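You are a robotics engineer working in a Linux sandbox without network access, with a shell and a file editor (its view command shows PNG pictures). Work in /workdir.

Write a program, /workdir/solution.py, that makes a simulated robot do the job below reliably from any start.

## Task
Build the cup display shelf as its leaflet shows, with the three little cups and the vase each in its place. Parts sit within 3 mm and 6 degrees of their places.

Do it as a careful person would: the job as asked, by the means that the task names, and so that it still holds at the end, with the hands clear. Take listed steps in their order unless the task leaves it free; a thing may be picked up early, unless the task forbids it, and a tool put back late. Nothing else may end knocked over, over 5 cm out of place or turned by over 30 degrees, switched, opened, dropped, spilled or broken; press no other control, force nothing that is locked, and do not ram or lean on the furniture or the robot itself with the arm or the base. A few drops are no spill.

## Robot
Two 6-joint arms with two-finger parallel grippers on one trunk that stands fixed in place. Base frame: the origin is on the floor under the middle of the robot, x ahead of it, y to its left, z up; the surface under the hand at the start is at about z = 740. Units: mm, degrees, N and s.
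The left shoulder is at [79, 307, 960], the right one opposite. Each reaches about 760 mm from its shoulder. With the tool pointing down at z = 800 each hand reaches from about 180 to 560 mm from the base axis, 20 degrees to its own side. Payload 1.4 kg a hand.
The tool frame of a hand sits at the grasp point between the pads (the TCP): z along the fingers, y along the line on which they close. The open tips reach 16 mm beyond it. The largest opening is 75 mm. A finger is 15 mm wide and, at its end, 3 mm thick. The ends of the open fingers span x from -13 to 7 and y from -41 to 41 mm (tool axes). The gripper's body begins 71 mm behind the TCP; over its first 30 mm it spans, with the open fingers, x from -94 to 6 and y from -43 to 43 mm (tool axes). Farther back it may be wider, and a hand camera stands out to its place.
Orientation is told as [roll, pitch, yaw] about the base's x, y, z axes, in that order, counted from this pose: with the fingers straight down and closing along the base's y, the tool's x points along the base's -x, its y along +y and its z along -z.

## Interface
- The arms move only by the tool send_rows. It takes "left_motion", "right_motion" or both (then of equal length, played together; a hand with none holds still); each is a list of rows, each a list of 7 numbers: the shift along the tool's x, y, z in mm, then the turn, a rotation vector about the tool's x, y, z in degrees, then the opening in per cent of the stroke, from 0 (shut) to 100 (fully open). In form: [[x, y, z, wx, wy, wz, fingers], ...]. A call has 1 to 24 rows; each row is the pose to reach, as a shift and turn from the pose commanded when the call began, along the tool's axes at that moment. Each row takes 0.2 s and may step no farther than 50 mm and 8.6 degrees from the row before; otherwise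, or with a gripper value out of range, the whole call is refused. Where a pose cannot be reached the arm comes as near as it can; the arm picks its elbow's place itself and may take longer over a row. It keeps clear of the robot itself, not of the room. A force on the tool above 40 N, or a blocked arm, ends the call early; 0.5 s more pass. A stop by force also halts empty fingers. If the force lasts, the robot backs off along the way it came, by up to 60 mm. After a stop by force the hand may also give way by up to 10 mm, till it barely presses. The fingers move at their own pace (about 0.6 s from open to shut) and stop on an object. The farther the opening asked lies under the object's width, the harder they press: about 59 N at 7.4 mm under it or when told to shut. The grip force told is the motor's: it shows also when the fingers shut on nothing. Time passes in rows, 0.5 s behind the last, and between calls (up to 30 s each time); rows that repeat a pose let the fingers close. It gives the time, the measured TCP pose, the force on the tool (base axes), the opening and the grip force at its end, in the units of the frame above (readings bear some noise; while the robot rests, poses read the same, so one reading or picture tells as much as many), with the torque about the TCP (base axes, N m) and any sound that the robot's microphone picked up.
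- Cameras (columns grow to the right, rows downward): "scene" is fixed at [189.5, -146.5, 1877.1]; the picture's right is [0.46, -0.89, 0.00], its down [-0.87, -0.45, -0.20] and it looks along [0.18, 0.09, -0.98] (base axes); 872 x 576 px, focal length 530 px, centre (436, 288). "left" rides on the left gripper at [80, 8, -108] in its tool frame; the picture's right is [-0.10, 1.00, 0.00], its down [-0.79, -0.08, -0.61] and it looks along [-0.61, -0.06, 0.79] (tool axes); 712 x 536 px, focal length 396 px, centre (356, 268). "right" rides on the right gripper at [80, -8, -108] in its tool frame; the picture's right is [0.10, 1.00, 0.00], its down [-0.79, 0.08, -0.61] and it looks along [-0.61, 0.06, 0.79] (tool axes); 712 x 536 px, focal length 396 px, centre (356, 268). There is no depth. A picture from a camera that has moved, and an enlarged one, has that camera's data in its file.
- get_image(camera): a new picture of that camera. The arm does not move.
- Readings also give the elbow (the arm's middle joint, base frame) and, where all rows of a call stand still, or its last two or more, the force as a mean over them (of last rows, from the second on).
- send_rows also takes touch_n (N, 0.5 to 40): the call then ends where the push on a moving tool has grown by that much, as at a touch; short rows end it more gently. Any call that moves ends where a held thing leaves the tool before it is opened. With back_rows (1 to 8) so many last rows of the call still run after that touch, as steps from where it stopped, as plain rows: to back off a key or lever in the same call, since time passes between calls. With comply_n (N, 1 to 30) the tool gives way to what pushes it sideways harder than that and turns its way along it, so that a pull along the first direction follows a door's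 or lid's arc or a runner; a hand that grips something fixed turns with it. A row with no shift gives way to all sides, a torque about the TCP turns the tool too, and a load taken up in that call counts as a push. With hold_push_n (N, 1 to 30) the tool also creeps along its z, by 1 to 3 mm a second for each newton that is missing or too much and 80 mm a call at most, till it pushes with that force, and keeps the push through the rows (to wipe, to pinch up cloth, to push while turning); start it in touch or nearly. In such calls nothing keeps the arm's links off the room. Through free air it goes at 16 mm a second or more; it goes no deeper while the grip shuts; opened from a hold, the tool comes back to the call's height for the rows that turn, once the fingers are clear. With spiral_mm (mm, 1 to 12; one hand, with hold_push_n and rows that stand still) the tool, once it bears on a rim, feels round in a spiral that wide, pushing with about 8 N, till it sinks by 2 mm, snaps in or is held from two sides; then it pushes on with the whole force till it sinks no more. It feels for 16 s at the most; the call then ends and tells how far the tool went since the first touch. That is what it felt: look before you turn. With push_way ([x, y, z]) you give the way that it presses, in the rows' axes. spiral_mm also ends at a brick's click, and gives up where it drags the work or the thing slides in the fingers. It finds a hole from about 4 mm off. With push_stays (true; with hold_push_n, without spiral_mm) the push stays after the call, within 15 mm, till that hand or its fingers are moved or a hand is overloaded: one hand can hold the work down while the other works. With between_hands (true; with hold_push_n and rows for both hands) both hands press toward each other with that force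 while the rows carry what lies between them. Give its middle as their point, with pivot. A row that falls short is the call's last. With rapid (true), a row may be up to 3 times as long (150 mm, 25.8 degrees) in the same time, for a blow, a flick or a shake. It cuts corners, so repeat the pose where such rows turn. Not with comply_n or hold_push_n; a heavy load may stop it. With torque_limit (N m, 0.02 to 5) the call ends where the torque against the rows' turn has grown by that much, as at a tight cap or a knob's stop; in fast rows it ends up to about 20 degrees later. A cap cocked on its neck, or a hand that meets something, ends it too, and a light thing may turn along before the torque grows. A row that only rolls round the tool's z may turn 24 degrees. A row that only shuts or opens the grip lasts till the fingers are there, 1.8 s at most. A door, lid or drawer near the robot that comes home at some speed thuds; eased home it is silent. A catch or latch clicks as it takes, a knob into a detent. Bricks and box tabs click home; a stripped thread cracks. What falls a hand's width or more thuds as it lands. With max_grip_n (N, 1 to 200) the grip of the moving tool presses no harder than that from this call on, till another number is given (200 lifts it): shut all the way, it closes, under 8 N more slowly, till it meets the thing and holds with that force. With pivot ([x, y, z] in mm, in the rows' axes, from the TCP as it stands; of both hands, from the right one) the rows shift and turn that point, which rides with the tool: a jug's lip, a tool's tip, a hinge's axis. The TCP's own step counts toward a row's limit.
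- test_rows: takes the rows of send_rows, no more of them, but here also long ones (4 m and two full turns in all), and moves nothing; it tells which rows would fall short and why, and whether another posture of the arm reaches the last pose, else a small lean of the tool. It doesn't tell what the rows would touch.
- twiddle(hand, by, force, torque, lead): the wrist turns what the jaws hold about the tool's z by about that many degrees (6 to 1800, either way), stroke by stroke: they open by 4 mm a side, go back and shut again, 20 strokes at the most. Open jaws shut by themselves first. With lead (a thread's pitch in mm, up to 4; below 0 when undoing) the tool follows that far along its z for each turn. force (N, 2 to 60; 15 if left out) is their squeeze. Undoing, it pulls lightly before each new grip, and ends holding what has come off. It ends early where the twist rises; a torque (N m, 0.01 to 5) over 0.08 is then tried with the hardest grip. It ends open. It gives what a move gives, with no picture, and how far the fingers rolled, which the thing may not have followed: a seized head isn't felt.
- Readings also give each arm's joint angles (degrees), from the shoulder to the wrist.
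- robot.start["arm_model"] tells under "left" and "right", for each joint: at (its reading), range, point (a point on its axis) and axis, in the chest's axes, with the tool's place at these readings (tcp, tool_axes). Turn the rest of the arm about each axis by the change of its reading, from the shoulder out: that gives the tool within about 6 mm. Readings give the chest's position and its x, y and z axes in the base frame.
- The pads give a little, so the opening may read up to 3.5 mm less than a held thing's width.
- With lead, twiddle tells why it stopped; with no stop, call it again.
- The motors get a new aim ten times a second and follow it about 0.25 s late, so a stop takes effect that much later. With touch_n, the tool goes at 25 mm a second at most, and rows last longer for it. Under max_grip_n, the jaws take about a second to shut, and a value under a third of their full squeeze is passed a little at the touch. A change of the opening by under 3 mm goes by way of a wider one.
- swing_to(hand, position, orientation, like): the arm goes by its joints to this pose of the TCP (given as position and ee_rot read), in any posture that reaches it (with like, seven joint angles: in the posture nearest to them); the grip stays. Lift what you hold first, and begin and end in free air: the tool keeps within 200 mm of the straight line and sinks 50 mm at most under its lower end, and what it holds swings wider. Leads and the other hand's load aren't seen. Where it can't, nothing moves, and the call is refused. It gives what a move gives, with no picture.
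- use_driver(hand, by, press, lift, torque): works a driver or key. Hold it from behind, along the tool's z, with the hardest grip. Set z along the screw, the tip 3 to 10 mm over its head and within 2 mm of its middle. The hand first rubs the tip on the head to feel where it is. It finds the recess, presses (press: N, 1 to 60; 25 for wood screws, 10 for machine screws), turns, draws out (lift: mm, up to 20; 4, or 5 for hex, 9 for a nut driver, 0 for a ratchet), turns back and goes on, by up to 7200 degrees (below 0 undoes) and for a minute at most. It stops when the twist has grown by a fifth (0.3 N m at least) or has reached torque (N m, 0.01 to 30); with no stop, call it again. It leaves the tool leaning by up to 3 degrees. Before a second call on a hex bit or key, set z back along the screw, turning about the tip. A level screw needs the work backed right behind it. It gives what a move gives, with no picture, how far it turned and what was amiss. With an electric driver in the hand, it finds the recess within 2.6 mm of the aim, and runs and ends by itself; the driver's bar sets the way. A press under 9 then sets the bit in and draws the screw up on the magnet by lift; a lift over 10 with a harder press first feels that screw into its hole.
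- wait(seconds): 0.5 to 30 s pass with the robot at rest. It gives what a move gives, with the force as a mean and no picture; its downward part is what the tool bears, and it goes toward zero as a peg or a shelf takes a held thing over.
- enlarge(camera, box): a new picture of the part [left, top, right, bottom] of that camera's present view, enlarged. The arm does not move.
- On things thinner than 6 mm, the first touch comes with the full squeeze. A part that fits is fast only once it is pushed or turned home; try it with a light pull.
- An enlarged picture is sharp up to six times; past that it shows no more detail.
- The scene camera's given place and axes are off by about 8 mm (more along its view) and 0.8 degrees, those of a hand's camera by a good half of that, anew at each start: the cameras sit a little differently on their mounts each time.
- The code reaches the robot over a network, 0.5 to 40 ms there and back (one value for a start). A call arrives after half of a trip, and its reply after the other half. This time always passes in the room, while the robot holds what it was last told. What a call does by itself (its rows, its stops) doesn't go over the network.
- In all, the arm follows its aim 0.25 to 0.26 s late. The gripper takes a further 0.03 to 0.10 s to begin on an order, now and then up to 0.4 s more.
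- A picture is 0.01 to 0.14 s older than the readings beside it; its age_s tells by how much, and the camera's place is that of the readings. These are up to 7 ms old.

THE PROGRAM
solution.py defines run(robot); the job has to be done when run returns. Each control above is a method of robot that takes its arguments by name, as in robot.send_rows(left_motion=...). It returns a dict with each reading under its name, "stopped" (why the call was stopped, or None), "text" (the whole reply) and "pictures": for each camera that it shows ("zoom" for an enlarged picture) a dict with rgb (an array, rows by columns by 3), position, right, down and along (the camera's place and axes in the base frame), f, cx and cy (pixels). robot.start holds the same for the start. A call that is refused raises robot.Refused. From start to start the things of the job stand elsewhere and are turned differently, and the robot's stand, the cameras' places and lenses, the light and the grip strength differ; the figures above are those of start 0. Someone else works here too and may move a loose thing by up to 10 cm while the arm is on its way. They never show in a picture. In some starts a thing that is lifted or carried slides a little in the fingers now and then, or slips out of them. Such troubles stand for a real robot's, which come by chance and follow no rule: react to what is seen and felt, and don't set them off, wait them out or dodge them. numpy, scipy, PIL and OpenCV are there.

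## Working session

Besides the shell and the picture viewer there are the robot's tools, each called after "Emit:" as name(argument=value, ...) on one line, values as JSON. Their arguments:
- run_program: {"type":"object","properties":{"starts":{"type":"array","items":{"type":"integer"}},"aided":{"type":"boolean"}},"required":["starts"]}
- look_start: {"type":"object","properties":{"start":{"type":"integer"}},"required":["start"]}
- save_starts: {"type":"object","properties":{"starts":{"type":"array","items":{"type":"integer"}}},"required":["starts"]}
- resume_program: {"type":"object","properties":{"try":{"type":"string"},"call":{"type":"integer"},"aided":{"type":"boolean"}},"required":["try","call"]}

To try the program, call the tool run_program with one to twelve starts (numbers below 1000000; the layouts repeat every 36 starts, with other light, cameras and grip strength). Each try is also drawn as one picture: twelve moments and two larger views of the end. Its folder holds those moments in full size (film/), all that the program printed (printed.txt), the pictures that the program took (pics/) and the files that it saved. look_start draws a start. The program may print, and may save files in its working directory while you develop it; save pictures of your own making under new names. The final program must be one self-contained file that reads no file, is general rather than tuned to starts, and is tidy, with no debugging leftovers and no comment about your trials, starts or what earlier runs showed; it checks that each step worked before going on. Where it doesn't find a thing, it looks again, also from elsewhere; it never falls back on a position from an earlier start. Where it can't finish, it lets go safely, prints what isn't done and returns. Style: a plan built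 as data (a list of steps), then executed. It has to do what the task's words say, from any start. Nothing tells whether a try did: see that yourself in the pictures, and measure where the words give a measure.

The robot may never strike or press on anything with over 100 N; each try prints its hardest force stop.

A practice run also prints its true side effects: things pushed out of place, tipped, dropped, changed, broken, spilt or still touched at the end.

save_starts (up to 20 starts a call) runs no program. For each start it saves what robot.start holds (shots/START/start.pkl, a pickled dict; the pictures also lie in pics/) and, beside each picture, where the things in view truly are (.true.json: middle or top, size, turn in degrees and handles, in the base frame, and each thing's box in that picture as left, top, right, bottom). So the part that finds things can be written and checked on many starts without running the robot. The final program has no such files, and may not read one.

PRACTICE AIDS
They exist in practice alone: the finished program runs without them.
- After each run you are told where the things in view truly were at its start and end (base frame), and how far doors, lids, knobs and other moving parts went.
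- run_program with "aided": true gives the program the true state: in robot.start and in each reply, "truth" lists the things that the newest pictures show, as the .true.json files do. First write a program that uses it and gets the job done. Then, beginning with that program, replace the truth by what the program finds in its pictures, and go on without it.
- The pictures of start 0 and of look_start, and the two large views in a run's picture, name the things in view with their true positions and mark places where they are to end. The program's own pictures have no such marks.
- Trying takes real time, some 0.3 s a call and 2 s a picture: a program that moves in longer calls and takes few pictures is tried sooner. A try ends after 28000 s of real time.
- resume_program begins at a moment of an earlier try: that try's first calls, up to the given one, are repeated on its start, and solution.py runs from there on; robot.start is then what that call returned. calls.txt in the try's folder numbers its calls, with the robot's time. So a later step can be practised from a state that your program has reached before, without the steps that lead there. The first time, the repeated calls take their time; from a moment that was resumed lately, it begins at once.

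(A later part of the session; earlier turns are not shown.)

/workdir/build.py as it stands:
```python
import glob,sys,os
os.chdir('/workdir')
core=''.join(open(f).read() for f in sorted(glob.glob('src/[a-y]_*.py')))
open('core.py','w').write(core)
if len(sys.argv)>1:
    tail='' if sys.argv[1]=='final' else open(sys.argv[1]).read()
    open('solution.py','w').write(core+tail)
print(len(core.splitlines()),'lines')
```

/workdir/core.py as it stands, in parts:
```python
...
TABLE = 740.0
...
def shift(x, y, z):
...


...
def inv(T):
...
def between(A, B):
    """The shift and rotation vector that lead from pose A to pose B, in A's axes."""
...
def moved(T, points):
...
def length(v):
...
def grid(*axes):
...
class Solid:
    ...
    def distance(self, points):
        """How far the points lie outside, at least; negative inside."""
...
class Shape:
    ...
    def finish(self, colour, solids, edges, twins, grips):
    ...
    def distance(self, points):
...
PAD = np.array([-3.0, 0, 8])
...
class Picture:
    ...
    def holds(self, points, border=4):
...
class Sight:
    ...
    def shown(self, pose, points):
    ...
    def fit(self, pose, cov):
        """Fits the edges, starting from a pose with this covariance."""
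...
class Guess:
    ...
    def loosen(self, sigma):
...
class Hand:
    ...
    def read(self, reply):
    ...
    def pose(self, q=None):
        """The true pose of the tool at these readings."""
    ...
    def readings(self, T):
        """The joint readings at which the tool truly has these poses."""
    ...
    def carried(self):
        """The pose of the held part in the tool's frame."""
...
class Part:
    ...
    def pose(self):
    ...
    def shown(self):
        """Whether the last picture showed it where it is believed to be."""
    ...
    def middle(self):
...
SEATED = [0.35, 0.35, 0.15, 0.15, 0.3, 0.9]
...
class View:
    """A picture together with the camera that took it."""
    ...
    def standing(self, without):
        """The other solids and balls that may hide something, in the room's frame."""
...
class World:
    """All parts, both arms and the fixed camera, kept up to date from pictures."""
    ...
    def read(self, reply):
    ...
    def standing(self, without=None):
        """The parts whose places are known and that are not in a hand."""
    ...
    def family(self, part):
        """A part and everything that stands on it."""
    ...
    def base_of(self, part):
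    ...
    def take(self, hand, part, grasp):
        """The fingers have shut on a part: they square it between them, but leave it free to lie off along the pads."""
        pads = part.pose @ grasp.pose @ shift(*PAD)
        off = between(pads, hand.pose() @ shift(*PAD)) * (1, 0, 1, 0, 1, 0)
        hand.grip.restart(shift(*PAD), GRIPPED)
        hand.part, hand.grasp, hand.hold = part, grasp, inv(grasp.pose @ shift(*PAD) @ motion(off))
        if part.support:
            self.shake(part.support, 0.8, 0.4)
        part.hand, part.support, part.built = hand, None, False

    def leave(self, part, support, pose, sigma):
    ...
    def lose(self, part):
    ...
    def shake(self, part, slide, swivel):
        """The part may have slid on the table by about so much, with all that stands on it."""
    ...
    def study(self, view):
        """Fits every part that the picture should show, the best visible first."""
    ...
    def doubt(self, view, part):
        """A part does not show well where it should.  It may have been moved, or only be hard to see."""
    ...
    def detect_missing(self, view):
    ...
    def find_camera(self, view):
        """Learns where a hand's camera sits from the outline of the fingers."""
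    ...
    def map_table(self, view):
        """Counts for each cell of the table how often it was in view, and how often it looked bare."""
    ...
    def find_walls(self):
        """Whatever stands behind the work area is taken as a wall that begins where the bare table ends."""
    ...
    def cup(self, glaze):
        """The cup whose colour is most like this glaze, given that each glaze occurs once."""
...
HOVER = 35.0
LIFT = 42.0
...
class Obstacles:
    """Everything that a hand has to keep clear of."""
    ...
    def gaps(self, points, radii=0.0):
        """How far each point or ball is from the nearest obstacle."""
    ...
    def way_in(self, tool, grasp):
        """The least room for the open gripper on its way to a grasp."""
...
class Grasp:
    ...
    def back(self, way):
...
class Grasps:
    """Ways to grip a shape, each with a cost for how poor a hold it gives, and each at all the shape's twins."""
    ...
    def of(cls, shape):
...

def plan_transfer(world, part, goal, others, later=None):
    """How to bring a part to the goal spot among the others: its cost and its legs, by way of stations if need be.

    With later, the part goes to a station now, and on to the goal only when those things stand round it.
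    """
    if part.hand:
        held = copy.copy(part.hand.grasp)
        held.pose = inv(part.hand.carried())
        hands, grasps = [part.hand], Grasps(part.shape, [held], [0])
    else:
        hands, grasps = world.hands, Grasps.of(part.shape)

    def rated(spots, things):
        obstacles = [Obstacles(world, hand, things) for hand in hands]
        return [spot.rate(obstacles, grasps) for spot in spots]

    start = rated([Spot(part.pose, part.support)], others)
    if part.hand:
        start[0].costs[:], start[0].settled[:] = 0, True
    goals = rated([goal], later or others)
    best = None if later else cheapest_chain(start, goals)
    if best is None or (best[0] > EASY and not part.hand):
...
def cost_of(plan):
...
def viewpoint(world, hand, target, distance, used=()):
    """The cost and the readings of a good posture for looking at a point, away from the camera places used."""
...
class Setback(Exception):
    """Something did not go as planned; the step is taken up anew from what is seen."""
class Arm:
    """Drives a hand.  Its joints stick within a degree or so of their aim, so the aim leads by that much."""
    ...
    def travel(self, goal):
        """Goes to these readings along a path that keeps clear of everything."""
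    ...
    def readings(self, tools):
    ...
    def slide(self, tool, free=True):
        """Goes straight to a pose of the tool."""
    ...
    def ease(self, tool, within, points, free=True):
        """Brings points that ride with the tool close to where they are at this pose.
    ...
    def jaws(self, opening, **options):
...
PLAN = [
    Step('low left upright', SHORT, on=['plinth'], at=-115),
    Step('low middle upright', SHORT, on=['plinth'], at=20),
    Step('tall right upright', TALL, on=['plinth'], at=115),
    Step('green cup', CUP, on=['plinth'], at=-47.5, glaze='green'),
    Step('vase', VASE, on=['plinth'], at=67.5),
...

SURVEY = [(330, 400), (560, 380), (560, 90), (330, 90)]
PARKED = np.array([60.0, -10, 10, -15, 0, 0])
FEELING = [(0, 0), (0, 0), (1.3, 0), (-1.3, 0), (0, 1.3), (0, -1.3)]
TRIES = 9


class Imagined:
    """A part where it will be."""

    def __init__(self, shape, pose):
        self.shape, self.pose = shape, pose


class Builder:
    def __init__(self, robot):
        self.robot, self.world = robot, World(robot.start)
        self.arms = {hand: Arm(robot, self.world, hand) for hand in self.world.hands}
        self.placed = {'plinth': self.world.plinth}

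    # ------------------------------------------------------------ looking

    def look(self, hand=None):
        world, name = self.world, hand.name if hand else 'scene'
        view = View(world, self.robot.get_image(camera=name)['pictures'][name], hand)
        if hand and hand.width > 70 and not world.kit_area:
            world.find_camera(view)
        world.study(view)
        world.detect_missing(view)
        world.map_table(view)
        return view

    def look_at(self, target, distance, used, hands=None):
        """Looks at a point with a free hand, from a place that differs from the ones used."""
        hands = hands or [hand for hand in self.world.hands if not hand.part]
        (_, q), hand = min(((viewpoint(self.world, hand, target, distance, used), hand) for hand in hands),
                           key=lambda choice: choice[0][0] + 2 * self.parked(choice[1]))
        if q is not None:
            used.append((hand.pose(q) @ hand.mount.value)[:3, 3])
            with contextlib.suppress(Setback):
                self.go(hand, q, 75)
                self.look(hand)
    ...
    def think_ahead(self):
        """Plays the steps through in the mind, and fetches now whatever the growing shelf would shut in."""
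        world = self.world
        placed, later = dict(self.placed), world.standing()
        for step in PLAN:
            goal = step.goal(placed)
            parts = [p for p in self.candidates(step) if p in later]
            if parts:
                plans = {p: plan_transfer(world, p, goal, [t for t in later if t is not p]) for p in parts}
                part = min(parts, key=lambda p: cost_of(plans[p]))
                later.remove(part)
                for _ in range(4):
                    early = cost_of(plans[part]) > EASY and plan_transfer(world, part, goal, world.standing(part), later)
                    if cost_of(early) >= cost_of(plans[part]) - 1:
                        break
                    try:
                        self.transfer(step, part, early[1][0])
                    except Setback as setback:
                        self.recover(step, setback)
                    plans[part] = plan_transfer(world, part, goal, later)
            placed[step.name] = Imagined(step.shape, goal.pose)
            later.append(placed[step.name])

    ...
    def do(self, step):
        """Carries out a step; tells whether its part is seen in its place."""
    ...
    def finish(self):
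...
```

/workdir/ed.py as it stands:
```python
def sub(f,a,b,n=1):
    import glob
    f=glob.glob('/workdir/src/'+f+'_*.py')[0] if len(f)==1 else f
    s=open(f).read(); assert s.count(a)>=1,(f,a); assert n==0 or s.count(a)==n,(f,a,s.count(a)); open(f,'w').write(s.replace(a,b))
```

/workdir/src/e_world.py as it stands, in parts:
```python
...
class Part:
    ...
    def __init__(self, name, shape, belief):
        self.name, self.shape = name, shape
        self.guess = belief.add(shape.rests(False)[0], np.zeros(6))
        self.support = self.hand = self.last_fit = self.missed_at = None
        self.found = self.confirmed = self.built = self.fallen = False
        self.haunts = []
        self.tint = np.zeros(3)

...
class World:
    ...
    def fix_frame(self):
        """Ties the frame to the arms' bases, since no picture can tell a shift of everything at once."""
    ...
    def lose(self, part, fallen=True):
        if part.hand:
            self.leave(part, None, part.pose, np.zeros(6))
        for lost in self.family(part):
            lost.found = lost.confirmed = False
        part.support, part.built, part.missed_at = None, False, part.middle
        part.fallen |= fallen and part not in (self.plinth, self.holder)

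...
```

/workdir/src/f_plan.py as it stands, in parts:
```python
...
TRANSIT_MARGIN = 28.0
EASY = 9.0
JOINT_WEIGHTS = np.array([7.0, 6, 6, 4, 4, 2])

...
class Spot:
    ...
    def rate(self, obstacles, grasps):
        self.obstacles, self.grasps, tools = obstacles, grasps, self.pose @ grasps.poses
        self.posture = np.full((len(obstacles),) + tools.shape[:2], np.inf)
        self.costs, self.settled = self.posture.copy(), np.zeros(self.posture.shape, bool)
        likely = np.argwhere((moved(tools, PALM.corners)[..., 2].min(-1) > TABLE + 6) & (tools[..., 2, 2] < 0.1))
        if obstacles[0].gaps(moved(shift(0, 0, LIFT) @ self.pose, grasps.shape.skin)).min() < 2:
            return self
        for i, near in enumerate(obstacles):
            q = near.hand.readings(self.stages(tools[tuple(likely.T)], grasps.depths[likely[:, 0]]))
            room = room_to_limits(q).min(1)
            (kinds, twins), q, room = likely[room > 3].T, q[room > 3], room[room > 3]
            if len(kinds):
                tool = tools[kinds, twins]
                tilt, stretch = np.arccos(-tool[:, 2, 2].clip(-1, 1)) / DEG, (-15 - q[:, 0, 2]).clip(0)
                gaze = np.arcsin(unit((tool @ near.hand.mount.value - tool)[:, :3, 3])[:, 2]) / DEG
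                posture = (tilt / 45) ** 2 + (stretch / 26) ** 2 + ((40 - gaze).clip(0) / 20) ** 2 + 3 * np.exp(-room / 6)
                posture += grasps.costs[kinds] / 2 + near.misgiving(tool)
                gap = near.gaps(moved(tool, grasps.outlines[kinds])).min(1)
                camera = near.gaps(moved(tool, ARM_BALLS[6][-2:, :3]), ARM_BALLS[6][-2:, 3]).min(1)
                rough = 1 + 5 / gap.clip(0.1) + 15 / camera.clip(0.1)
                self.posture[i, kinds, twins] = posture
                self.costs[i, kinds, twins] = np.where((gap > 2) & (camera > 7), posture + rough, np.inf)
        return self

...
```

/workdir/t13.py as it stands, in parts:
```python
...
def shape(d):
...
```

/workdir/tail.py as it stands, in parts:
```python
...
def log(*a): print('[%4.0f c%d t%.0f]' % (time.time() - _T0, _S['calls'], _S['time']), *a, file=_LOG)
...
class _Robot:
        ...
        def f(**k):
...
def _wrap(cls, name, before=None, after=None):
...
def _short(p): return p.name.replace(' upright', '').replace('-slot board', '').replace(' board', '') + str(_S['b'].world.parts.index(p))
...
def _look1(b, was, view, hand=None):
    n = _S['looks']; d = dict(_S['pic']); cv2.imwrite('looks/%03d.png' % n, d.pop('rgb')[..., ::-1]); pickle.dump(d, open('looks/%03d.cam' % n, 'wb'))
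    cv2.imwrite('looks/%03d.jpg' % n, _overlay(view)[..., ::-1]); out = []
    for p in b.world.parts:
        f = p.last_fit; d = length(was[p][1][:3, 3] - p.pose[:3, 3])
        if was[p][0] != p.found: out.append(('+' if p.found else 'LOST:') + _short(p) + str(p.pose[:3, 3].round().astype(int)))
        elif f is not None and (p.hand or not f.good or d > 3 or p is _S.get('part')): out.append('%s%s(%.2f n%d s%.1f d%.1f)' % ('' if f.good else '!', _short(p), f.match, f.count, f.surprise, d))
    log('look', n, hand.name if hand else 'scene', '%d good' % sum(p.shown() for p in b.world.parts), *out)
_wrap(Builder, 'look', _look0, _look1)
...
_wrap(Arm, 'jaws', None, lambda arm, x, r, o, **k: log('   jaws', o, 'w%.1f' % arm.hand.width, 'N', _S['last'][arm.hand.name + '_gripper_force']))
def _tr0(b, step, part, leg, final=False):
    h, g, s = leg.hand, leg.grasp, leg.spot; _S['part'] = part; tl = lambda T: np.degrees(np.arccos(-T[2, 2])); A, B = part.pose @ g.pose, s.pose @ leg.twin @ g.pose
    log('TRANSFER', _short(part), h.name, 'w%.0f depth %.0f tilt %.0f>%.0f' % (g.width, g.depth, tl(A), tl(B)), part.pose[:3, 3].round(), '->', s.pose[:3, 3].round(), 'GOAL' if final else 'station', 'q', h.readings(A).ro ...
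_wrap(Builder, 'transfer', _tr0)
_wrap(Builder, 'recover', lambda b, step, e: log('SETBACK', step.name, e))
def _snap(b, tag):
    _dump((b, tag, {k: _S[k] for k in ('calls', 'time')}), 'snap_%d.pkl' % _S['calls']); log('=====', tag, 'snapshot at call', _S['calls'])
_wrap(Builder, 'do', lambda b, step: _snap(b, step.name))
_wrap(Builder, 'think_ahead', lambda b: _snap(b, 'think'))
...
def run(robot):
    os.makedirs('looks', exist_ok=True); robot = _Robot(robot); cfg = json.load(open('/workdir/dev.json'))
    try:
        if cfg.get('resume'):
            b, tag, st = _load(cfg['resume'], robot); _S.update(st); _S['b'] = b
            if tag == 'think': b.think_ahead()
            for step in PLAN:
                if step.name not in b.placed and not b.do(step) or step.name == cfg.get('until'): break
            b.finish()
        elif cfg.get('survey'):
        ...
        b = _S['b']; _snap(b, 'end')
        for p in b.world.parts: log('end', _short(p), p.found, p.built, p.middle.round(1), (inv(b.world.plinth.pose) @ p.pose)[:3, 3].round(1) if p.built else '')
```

```bash
cd /workdir && export OMP_NUM_THREADS=1 && python - <<'E'
from ed import sub
sub('f','''        if obstacles[0].gaps(moved(shift(0, 0, LIFT) @ self.pose, grasps.shape.skin)).min() < 2:
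            return self
''','')
sub('f','''def plan_transfer(''','''def can_rise(part, others):
    """Whether nothing is in the way of lifting a part straight up."""
    points = moved(shift(0, 0, np.linspace(14, LIFT, 6)) @ part.pose, part.shape.skin)
    near = [p for p in others if length(moved(p.pose, p.shape.centre[None])[0] - part.middle) < 200]
    return all(p.shape.distance(moved(inv(p.pose), points)).min() > -2.5 for p in near)


def plan_transfer(''')
sub('f','''        hands, grasps = [part.hand], Grasps(part.shape, [held], [0])
    else:
        hands, grasps = world.hands, Grasps.of(part.shape)
''','''        hands, grasps = [part.hand], Grasps(part.shape, [held], [0])
    elif can_rise(part, others):
        hands, grasps = world.hands, Grasps.of(part.shape)
    else:
        return None
''')
s=open('src/h_job.py').read()
a=s.index("SURVEY = ")
s=s[:a]+'''SURVEY = [(330, 400), (560, 380), (560, 90), (330, 90)]
SWEEP = [(x, y) for y in (-450, -270, -90, 90, 270, 450) for x in (320, 540)]
FEELING = [(0, 0), (0, 0), (1.4, 0), (-1.4, 0), (0, 1.4), (0, -1.4)]
TRIES = 12


class Imagined:
    """A part where it will be."""

    def __init__(self, shape, pose):
        self.shape, self.pose = shape, pose


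class Builder:
    def __init__(self, robot):
        self.robot, self.world = robot, World(robot.start)
        self.arms = {hand: Arm(robot, self.world, hand) for hand in self.world.hands}
        self.placed = {'plinth': self.world.plinth}
        self.tries = {step.name: TRIES for step in PLAN}

    # ------------------------------------------------------------ looking

    def look(self, hand=None):
        world, name = self.world, hand.name if hand else 'scene'
        view = View(world, self.robot.get_image(camera=name)['pictures'][name], hand)
        if hand and hand.width > 70 and not world.kit_area:
            world.find_camera(view)
        world.study(view)
        world.detect_missing(view)
        world.map_table(view)
        return view

    def look_at(self, target, distance, used, hands=None):
        """Looks at a point with a free hand, from a place that differs from the ones used."""
        hands = hands or [hand for hand in self.world.hands if not hand.part]
        (_, q), hand = min(((viewpoint(self.world, hand, target, distance, used), hand) for hand in hands),
                           key=lambda choice: choice[0][0] + 2 * self.parked(choice[1]))
        if q is not None:
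            used.append((hand.pose(q) @ hand.mount.value)[:3, 3])
            with contextlib.suppress(Setback):
                self.go(hand, q, 75)
                self.look(hand)

    def survey(self):
        world, used = self.world, []
        self.clear_hands()
        self.look()
        for hand in world.hands:
            for x, y in SURVEY:
                self.look_at((x, y * hand.side, TABLE), 420, used, [hand])
        world.fix_frame()
        if any(part.found for part in world.parts):
            world.find_walls()
        self.search(world.parts)

    def search(self, parts, everywhere=True):
        """Looks where these parts went missing and then over the whole table, till they are found."""
        used = []
        for part in parts:
            for far in (300, 230, 400, 260) if part.missed_at is not None else ():
                if not part.found:
                    self.look_at((*part.missed_at[:2], min(part.missed_at[2], TABLE + far / 6)), far, used)
        for far in (300, 380) if everywhere else ():
            for place in SWEEP:
                if not all(part.found for part in parts):
                    self.look_at((*place, TABLE), far, used)

    def sighted(self, part):
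        """Whether a picture confirms a part where it is believed to be; looks from other sides if need be."""
        used = []
        for far in (230, 280, 200):
            if part.found and not part.confirmed:
                self.look_at(part.middle, far, used)
        return part.confirmed

    def make_sure(self, part):
        """Gives a part up as lost unless it is sighted; or rather its support, if that is gone too."""
        base = self.world.base_of(part)
        if not self.sighted(part) and part.found:
            base.confirmed = False
            if base is not part and self.sighted(base):
                self.world.lose(part)
            else:
                self.world.lose(base, fallen=base is part)
        return part.found

    def still_there(self, hand, parts):
        """Looks whether these parts stand where they are believed to; hidden ones have the benefit of the doubt."""
        self.look(hand)
        fits = [part.last_fit for part in parts if part.last_fit]
        if parts[0].found and (any(fit.good for fit in fits) or sum(fit.count for fit in fits) < 40):
            return True
        parts[0].confirmed = False
        return False

    # ------------------------------------------------------------ moving

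    @staticmethod
    def parked(hand):
        return np.abs(hand.q - hand.parking).max() < 5

    def park(self, hand):
        if not self.parked(hand):
            self.arms[hand].travel(hand.parking)

    def clear_hands(self):
        for hand in self.world.hands * 2:
            with contextlib.suppress(Setback):
                self.park(hand)

    def go(self, hand, q, opening=None):
        """Takes a hand through free air, once the other has made way."""
        for other in self.world.hands:
            if other is not hand:
                self.park(other)
        if opening:
            self.arms[hand].opening = opening
        self.arms[hand].travel(q)

    def blame(self, tool, trouble):
        """A setback which later plans try to avoid by another grasp."""
        self.world.failures.append(tool)
        return Setback(trouble)

    def approach(self, part, leg):
        """Brings the open fingers up to a part, and sees that it still lies there with room round it."""
        world, hand, grasp, planned = self.world, leg.hand, leg.grasp, part.pose
        arm = self.arms[hand]
        self.go(hand, arm.readings(planned @ grasp.back(grasp.depth + HOVER)), grasp.opening)
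        for near in (False, True):
            if near:
                arm.slide(part.pose @ grasp.back(grasp.depth))
            seen = self.still_there(hand, [part])
            change = between(planned, part.pose)
            same = length(change[:3]) < 12 and length(change[3:]) < 8
            room = Obstacles(world, hand, world.standing(part)).way_in(part.pose @ grasp.pose, grasp) > 1
            if not (seen and same and room):
                if near:
                    arm.slide(hand.pose() @ shift(0, 0, -HOVER))
                if self.make_sure(part) and length(between(planned, part.pose)[:3]) < 3:
                    raise self.blame(planned @ grasp.pose, 'it is hard to get at from this side')
                raise Setback('it does not lie as it did')

    def pick(self, part, leg):
        world, hand, grasp = self.world, leg.hand, leg.grasp
        arm, tool, pads = self.arms[hand], part.pose @ grasp.pose, PAD + grid([0], (-20, 20), [0])
        arm.ease(part.pose @ grasp.back(grasp.depth), 1.0, pads)
        arm.slide(tool, free=False)
        if length(between(tool, hand.pose())[:3]) < 8:
            arm.ease(tool, 1.3, pads, free=False)
        trouble = 'the fingers do not get round it'
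        if length(between(tool, hand.pose())[:3]) < 4.5:
            arm.jaws(0, max_grip_n=part.shape.squeeze)
            trouble = None if -4.5 < hand.width - grasp.width < 2.5 else f'the fingers shut at {hand.width:.0f} mm'
        if trouble:
            self.back_off(hand, grasp)
            world.shake(world.base_of(part), 3, 2)
            raise self.blame(tool, trouble)
        world.take(hand, part, grasp)
        self.lift(hand, LIFT)
        self.inspect(hand)

    def lift(self, hand, height):
        """Raises a hand, at first by little, so that tenons come straight out of their slots."""
        start = hand.pose()
        if hand.part.shape.profile is None:
            self.arms[hand].slide(shift(0, 0, 13) @ start, free=False)
        self.arms[hand].slide(shift(0, 0, height) @ start, free=False)

    def back_off(self, hand, grasp):
        """Opens the fingers and draws them off a part."""
        arm = self.arms[hand]
        arm.jaws(grasp.opening, max_grip_n=200)
        arm.slide(hand.pose() @ shift(0, 0, -grasp.depth - HOVER), free=False)

    def inspect(self, hand, support=None):
        """Sees how the part lies in the fingers, in which it may have slid, and that its support is still there."""
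        hand.grip.loosen([0.25, 0.05, 0.25, 0.1, 0.5, 0.1])
        if not self.still_there(hand, self.world.family(support) if support else [hand.part]) and support:
            self.make_sure(support)
            raise Setback('its support does not stand as it did')

    def put(self, part, leg, goal):
        """Sets the held part down at a spot; goal() tells that spot's pose as it is known at the time."""
        world, hand, spot, feet = self.world, part.hand, leg.spot, part.shape.feet
        arm, planned = self.arms[hand], goal()

        def tool(up, aside=(0, 0)):
            return shift(0, 0, up) @ goal() @ shift(*aside, 0) @ leg.twin @ inv(hand.carried())

        def miss():
            """How far the part's feet lie off to the side at most, and how high they are on average."""
            off = moved(part.pose @ inv(leg.twin), feet) - moved(goal(), feet)
            return length(off[:, :2]).max(), off[:, 2].mean()

        def line_up(up):
            for _ in range(5):
                arm.ease(tool(up), 0.6, moved(hand.carried() @ inv(leg.twin), feet))
                self.inspect(hand)
                if miss()[0] < (0.95 if spot.support else 4) and abs(miss()[1] - up) < 3:
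                    break

        def press(up, aside=(0, 0)):
            arm.slide(tool(up, aside), free=False)
            if spot.support:
                world.shake(spot.support, 0.3, 0.15)
            return miss()[1]

        def seat(first):
            """Lowers the part till it is down or comes to bear; tells how high it stays."""
            height = press(first)
            for deep in (2, 4.5, 7):
                if height < 1.2:
                    break
                before, height = height, press(-deep)
                if before - 0.5 < height < 3:
                    break
            return height

        def insert():
            for aside in FEELING:
                line_up(spot.entry + 4.5)
                if any(press(spot.entry - deep, aside) < spot.entry - 2.8 for deep in (5, 7)):
                    return seat(-0.7)
            return spot.entry

        def stand():
            for _ in range(3):
                line_up(4.5)
                height = seat(0)
                if not spot.support:
                    break
                self.inspect(hand)
                if miss()[0] < 1.2:
                    break
            return height

        if spot.support:
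            part.haunts = part.haunts[:1] + [(spot.support, inv(spot.support.pose) @ planned)]
        self.go(hand, arm.readings(tool(LIFT)))
        self.inspect(hand, spot.support)
        if length(between(planned, goal())[:3]) > 12:
            raise Setback('its support has been moved')
        height = insert() if spot.entry else stand()
        if height > 4.2:
            failed = tool(0)
            self.lift(hand, LIFT - height)
            raise self.blame(failed, 'it does not go home')
        if spot.entry:
            world.leave(part, spot.support, goal(), SEATED)
        else:
            turned = part.shape.profile is not None and abs(goal()[2, 2]) > 0.9
            level = shift(*(part.pose @ inv(leg.twin) - goal())[:2, 3], 0) @ goal()
            world.leave(part, spot.support, level, [1, 1, 0.1, 0.1, 0.1, 0] if turned else [1, 1, 0.5, 0.7, 0.7, 1.5])
        self.back_off(hand, hand.grasp)
        self.look(hand)

    def transfer(self, part, leg, step=None, final=False):
        """Carries out one leg of a plan."""
        support = leg.spot.support
        local = inv(support.pose) @ leg.spot.pose if support else leg.spot.pose

        def goal():
            return step.goal(self.placed).pose if final else support.pose @ local if support else local

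        if not part.hand:
            self.approach(part, leg)
            if part not in self.candidates(step):
                raise Setback('from near by it has another colour')
            self.pick(part, leg)
        self.put(part, leg, goal)
        if not self.make_sure(part):
            raise Setback('it has not stayed where it was put')

    # ------------------------------------------------------------ the steps

    def candidates(self, step):
        """The parts that may serve for a step."""
        if step.name in self.placed:
            return [self.placed[step.name]]
        parts = [p for p in self.world.parts if p.shape is step.shape and p not in self.placed.values()]
        if step.glaze and self.world.cup(step.glaze) in parts:
            parts = [self.world.cup(step.glaze)]
        return [p for p in parts if p.hand] or [p for p in parts if p.fallen] or parts

    def think_ahead(self):
        """Plays the steps through in the mind, and fetches now whatever the growing shelf would shut in."""
        world = self.world
        placed, later = dict(self.placed), world.standing()
        for step in PLAN if world.plinth.found else ():
            goal = step.goal(placed)
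            parts = [p for p in self.candidates(step) if p in later]
            if parts:
                plans = {p: plan_transfer(world, p, goal, [t for t in later if t is not p]) for p in parts}
                part = min(parts, key=lambda p: cost_of(plans[p]))
                later.remove(part)
                for _ in range(4):
                    hard = cost_of(plans[part]) > HARD and part.found
                    early = plan_transfer(world, part, goal, world.standing(part), later) if hard else None
                    if cost_of(early) >= cost_of(plans[part]) - 1:
                        break
                    with self.recovering(step.name):
                        self.transfer(part, early[1][0], step)
                    self.put_aside()
                    plans[part] = plan_transfer(world, part, goal, later)
            placed[step.name] = Imagined(step.shape, goal.pose)
            later.append(placed[step.name])

    def in_place(self, step, part, within):
        off = between(step.goal(self.placed).pose, part.pose)
        turned = step.shape.profile is None and abs(off[5]) > 4
        return part.found and not part.hand and length(off[:3]) < within and length(off[3:5]) < 4 and not turned

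    def done(self, step):
        return step.name in self.placed and self.in_place(step, self.placed[step.name], 2.5)

    @contextlib.contextmanager
    def recovering(self, name):
        """After a setback, whatever has gone missing is looked for where it was."""
        try:
            yield
        except Setback as setback:
            print(f'{name}: {setback}')
            self.search([p for p in self.world.parts if not p.found and not p.support], everywhere=False)

    def attempt(self, step):
        """One try at a step, planned from what is known now."""
        world, parts = self.world, self.candidates(step)
        self.tries[step.name] -= 1
        needed = [world.plinth] + ([] if any(p.found for p in parts) else parts[:1])
        self.search(needed)
        goal = step.goal(self.placed)
        plans = {p: plan_transfer(world, p, goal, world.standing(p)) for p in parts if p.found and world.plinth.found}
        part = min(plans, key=lambda p: cost_of(plans[p]), default=None)
        if not part or not plans[part]:
            self.tries[step.name] -= TRIES // 3
            if part and not part.hand:
                part.confirmed = False
                self.make_sure(part)
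            raise Setback('there is no way to grip it' if part else 'it is not to be seen')
        for leg in plans[part][1]:
            self.transfer(part, leg, step, leg.spot is goal)
        if self.in_place(step, part, 1.9 if self.tries[step.name] > TRIES - 4 else 2.5):
            self.placed[step.name] = part

    def build(self):
        """Works on the first step that is not done, as long as there is one; then looks the shelf over."""
        for _ in range(3):
            while step := next((s for s in PLAN if not self.done(s) and self.tries[s.name] > 0), None):
                if any(earlier.name not in self.placed for earlier in PLAN[:PLAN.index(step)]):
                    return
                with self.recovering(step.name):
                    self.attempt(step)
            self.review()
            if all(self.done(step) for step in PLAN):
                return

    def review(self):
        """Looks the shelf over from several sides."""
        used = []
        for part in self.placed.values():
            part.confirmed = False
        for along, high in ((-70, 150), (70, 150), (0, 60)):
            self.look_at((self.world.plinth.pose @ (along, 0, high, 1))[:3], 280, used)
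        for part in self.placed.values():
            self.make_sure(part)

    def put_aside(self):
        """Sets down what a hand still holds."""
        for hand in self.world.hands * 3:
            plan = hand.part and plan_transfer(self.world, hand.part, None, self.world.standing())
            if plan:
                with self.recovering(hand.part.name):
                    self.transfer(hand.part, plan[1][0])


def run(robot):
    builder = Builder(robot)
    builder.survey()
    builder.think_ahead()
    builder.build()
    builder.put_aside()
    builder.clear_hands()
    missing = [step.name for step in PLAN if not builder.done(step)]
    print('Not done: ' + ', '.join(missing) if missing else 'The shelf is built.')
'''
open('src/h_job.py','w').write(s)
sub('f',"EASY = 9.0\n","EASY, HARD = 9.0, 13.0\n")
sub('e',"self.found = self.confirmed = self.built = self.fallen = False","self.found = self.confirmed = self.fallen = False")
sub('e',"part.hand, part.support, part.built = hand, None, False","part.hand, part.support = hand, None")
sub('e',"part.support, part.built, part.missed_at = None, False, part.middle","part.support, part.missed_at = None, part.middle")
# tail
sub('tail.py',"'%s%s(%.2f n%d s%.1f d%.1f)' % ('' if f.good else '!', _short(p), f.match, f.count, f.surprise, d)","'%s%s(%.2f n%d d%.1f)' % ('' if f.good else '!', _short(p), f.match, f.count, d)")
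sub('tail.py',"sum(p.shown() for p in b.world.parts)","sum(bool(p.last_fit and p.last_fit.good) for p in b.world.parts)")
sub('tail.py',"def _tr0(b, step, part, leg, final=False):","def _tr0(b, part, leg, step=None, final=False):")
sub('tail.py',"_wrap(Builder, 'recover', lambda b, step, e: log('SETBACK', step.name, e))","""_print = print
def _said(*a, **k):
    _print(*a, **k)
    if not k: log('SAID', *a)
print = _said""")
sub('tail.py',"_wrap(Builder, 'do', lambda b, step: _snap(b, step.name))","_wrap(Builder, 'attempt', lambda b, step: _snap(b, step.name))\n_wrap(Builder, 'review', lambda b: _snap(b, 'review'))")
sub('tail.py','''            for step in PLAN:
                if step.name not in b.placed and not b.do(step) or step.name == cfg.get('until'): break
            b.finish()
''','''            if cfg.get('until'): del PLAN[[s.name for s in PLAN].index(cfg['until']) + 1:]
            b.build(); b.put_aside(); b.clear_hands()
''')
sub('tail.py',"p.found, p.built, p.middle.round(1), (inv(b.world.plinth.pose) @ p.pose)[:3, 3].round(1) if p.built else '')","p.found, p.middle.round(1), (inv(b.world.plinth.pose) @ p.pose)[:3, 3].round(1) if p in b.placed.values() else '')")
E
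python build.py && python -m pyflakes core.py 2>&1 | head; sed -i 's/>EASY:/>HARD:/' t17.py; (C=10 python t17.py 0 1 2 3 4 5 6 7 8 > /tmp/a.txt &  C=10 python t17.py 9 10 11 12 13 14 15 16 17 > /tmp/b.txt; wait); cat /tmp/a.txt /tmp/b.txt | cut -c1-420
```

```text
2162 lines
python3.13: No module named pyflakes
0 90s lowleft 4[l w12 t20 q-30](11s) | lowmidd 8[l w12 t40 q-33](10s) | tallrig 12[l w56 t10 q-10][r w56 t40 q16](23s) | four-sl none EARLY 23[r w34 t25 q0][r w56 t10 q-28][314. 110.](8s) | secondm 9[l w12 t40 q-32](17s) | top 10[l w56 t10 q-3][r w12 t30 q5](9s) | leftcre 9[l w12 t40 q-22](8s)
1 43s lowmidd 8[l w56 t0 q-25](21s) | bluecup none EARLY 10[l w45 t10 q40][l w45 t0 q3][266. 440.](15s) | right crest:missing
2 69s lowmidd 9[l w12 t40 q-43](16s) | tallrig 12[l w12 t20 q0][r w56 t30 q11](15s) | four-sl 14[l w34 t35 q-15] | secondm 10[l w12 t40 q-43](10s) | three-s none EARLY 22[r w9 t25 q54][r w56 t10 q-18][ 386. -355.](5s) | top 12[l w12 t20 q6][r w12 t30 q5](5s) | rightcr 13[l w12 t10 q19][r w12 t20 q-16]
3 11s three-s 12[l w56 t20 q-6] | rightcr 12[l w12 t0 q56][r w12 t30 q3]
4 43s tallrig 13[l w12 t50 q-36](18s) | top 13[l w12 t0 q9][r w56 t40 q-5](17s)
5 49s lowleft 12[l w12 t20 q9][l w56 t30 q-41](16s) | four-sl 13[l w34 t35 q-5] | talllef 13[l w12 t20 q4][l w56 t30 q-40](13s) | three-s 12[r w69 t35 q-12] | topboar 11[r w8 t30 q-34] | leftcre 15[l w56 t10 q-12][r w12 t30 q-38] EARLY 14[l w12 t0 q-19][r w12 t30 q-38][362. -40.](7s)
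6 36s lowmidd 9[l w56 t10 q32][l w56 t10 q-24](25s) | four-sl 10[l w34 t30 q27]
7 72s tallrig 16[l w12 t20 q-1][l w56 t40 q-35](29s) | four-sl 12[r w34 t20 q16] | top 14[l w12 t50 q-38](19s) | white cup:missing | rightcr 11[r w12 t0 q8][r w12 t20 q-2]
8 60s tallrig 18[l w12 t60 q-38](25s) | four-sl 10[l w34 t30 q2] | three-s none EARLY 22[r w47 t25 q24][r w56 t10 q-22][ 386. -370.](5s) | top 13[l w12 t50 q-35](7s) | rightcr 12[l w12 t0 q15][r w12 t30 q-15]
9 35s tallrig 6[l w56 t30 q-34](15s) | rightcr 15[l w12 t30 q-28][r w12 t20 q-9](12s)
10 14s rightcr 14[l w12 t50 q-24](11s)
11 71s lowleft 8[l w56 t40 q-31](29s) | talllef 10[l w56 t40 q-41](11s) | three-s 21[r w9 t20 q-26][l w56 t20 q-23](13s) | leftcre 12[l w12 t0 q-20][r w12 t20 q-5](8s) | rightcr 13[l w12 t0 q34][l w12 t30 q-18]
12 32s four-sl 12[l w34 t35 q-11] | three-s 12[r w69 t30 q-25] | leftcre 10[l w12 t40 q-25](6s) | rightcr 16[l w12 t0 q15][l w12 t40 q-32](7s)
13 46s tallrig 9[l w56 t40 q-43](9s) | top 17[l w12 t0 q11][l w12 t50 q-30](15s) | topboar 10[r w8 t25 q-10] | rightcr 15[l w56 t30 q49][r w12 t20 q-24](6s)
14 86s lowleft 3[l w12 t10 q-8](17s) | lowmidd 8[r w56 t30 q15](17s) | tallrig 9[l w56 t0 q27][r w56 t20 q10](21s) | four-sl 10[l w34 t25 q-42] | secondm 9[r w56 t40 q11](10s) | three-s 20[r w9 t25 q53][r w56 t0 q3](9s) | top 10[l w12 t0 q28][r w56 t20 q-1](9s)
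15 21s rightcr 14[l w56 t10 q3][l w12 t30 q-18] EARLY 13[l w12 t10 q43][l w12 t30 q-18][290. 230.](10s)
16 62s tallrig 14[l w12 t20 q19][r w56 t40 q-14](24s) | four-sl none EARLY 26[r w9 t35 q5][r w56 t10 q-29][ 350. -520.] | secondm 9[l w12 t40 q-31](11s) | top 15[l w12 t10 q11][r w56 t40 q-28](13s)
17 77s tallrig 13[l w12 t10 q4][r w56 t30 q-15](19s) | four-sl none EARLY 23[l w12 t30 q43][l w56 t10 q-28][374. 425.](5s) | secondm 9[l w12 t40 q-30](16s) | three-s 11[r w56 t20 q-20] | top 14[l w12 t0 q-2][r w12 t40 q12](18s) | rightcr 12[r w12 t0 q-18][r w12 t20 q-27]
```

```bash
cd /workdir && python - <<'E'
from ed import sub
sub('h','''        needed = [world.plinth] + ([] if any(p.found for p in parts) else parts[:1])
        self.search(needed)
''','''        self.search([world.plinth] + ([] if any(p.found for p in parts) else [world.base_of(parts[0])]))
        if self.done(step):
            return
''')
E
python build.py tail.py; echo '{}' > dev.json; rm -rf runs/00*/pics runs/01[0-4]*/pics; df -h /workdir | tail -1; free -m | head -2
```

```text
2163 lines
/dev/vda        252G  3.4G   78G   5% /
               total        used        free      shared  buff/cache   available
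Mem:            3984         362        3505          13         345        3622
```

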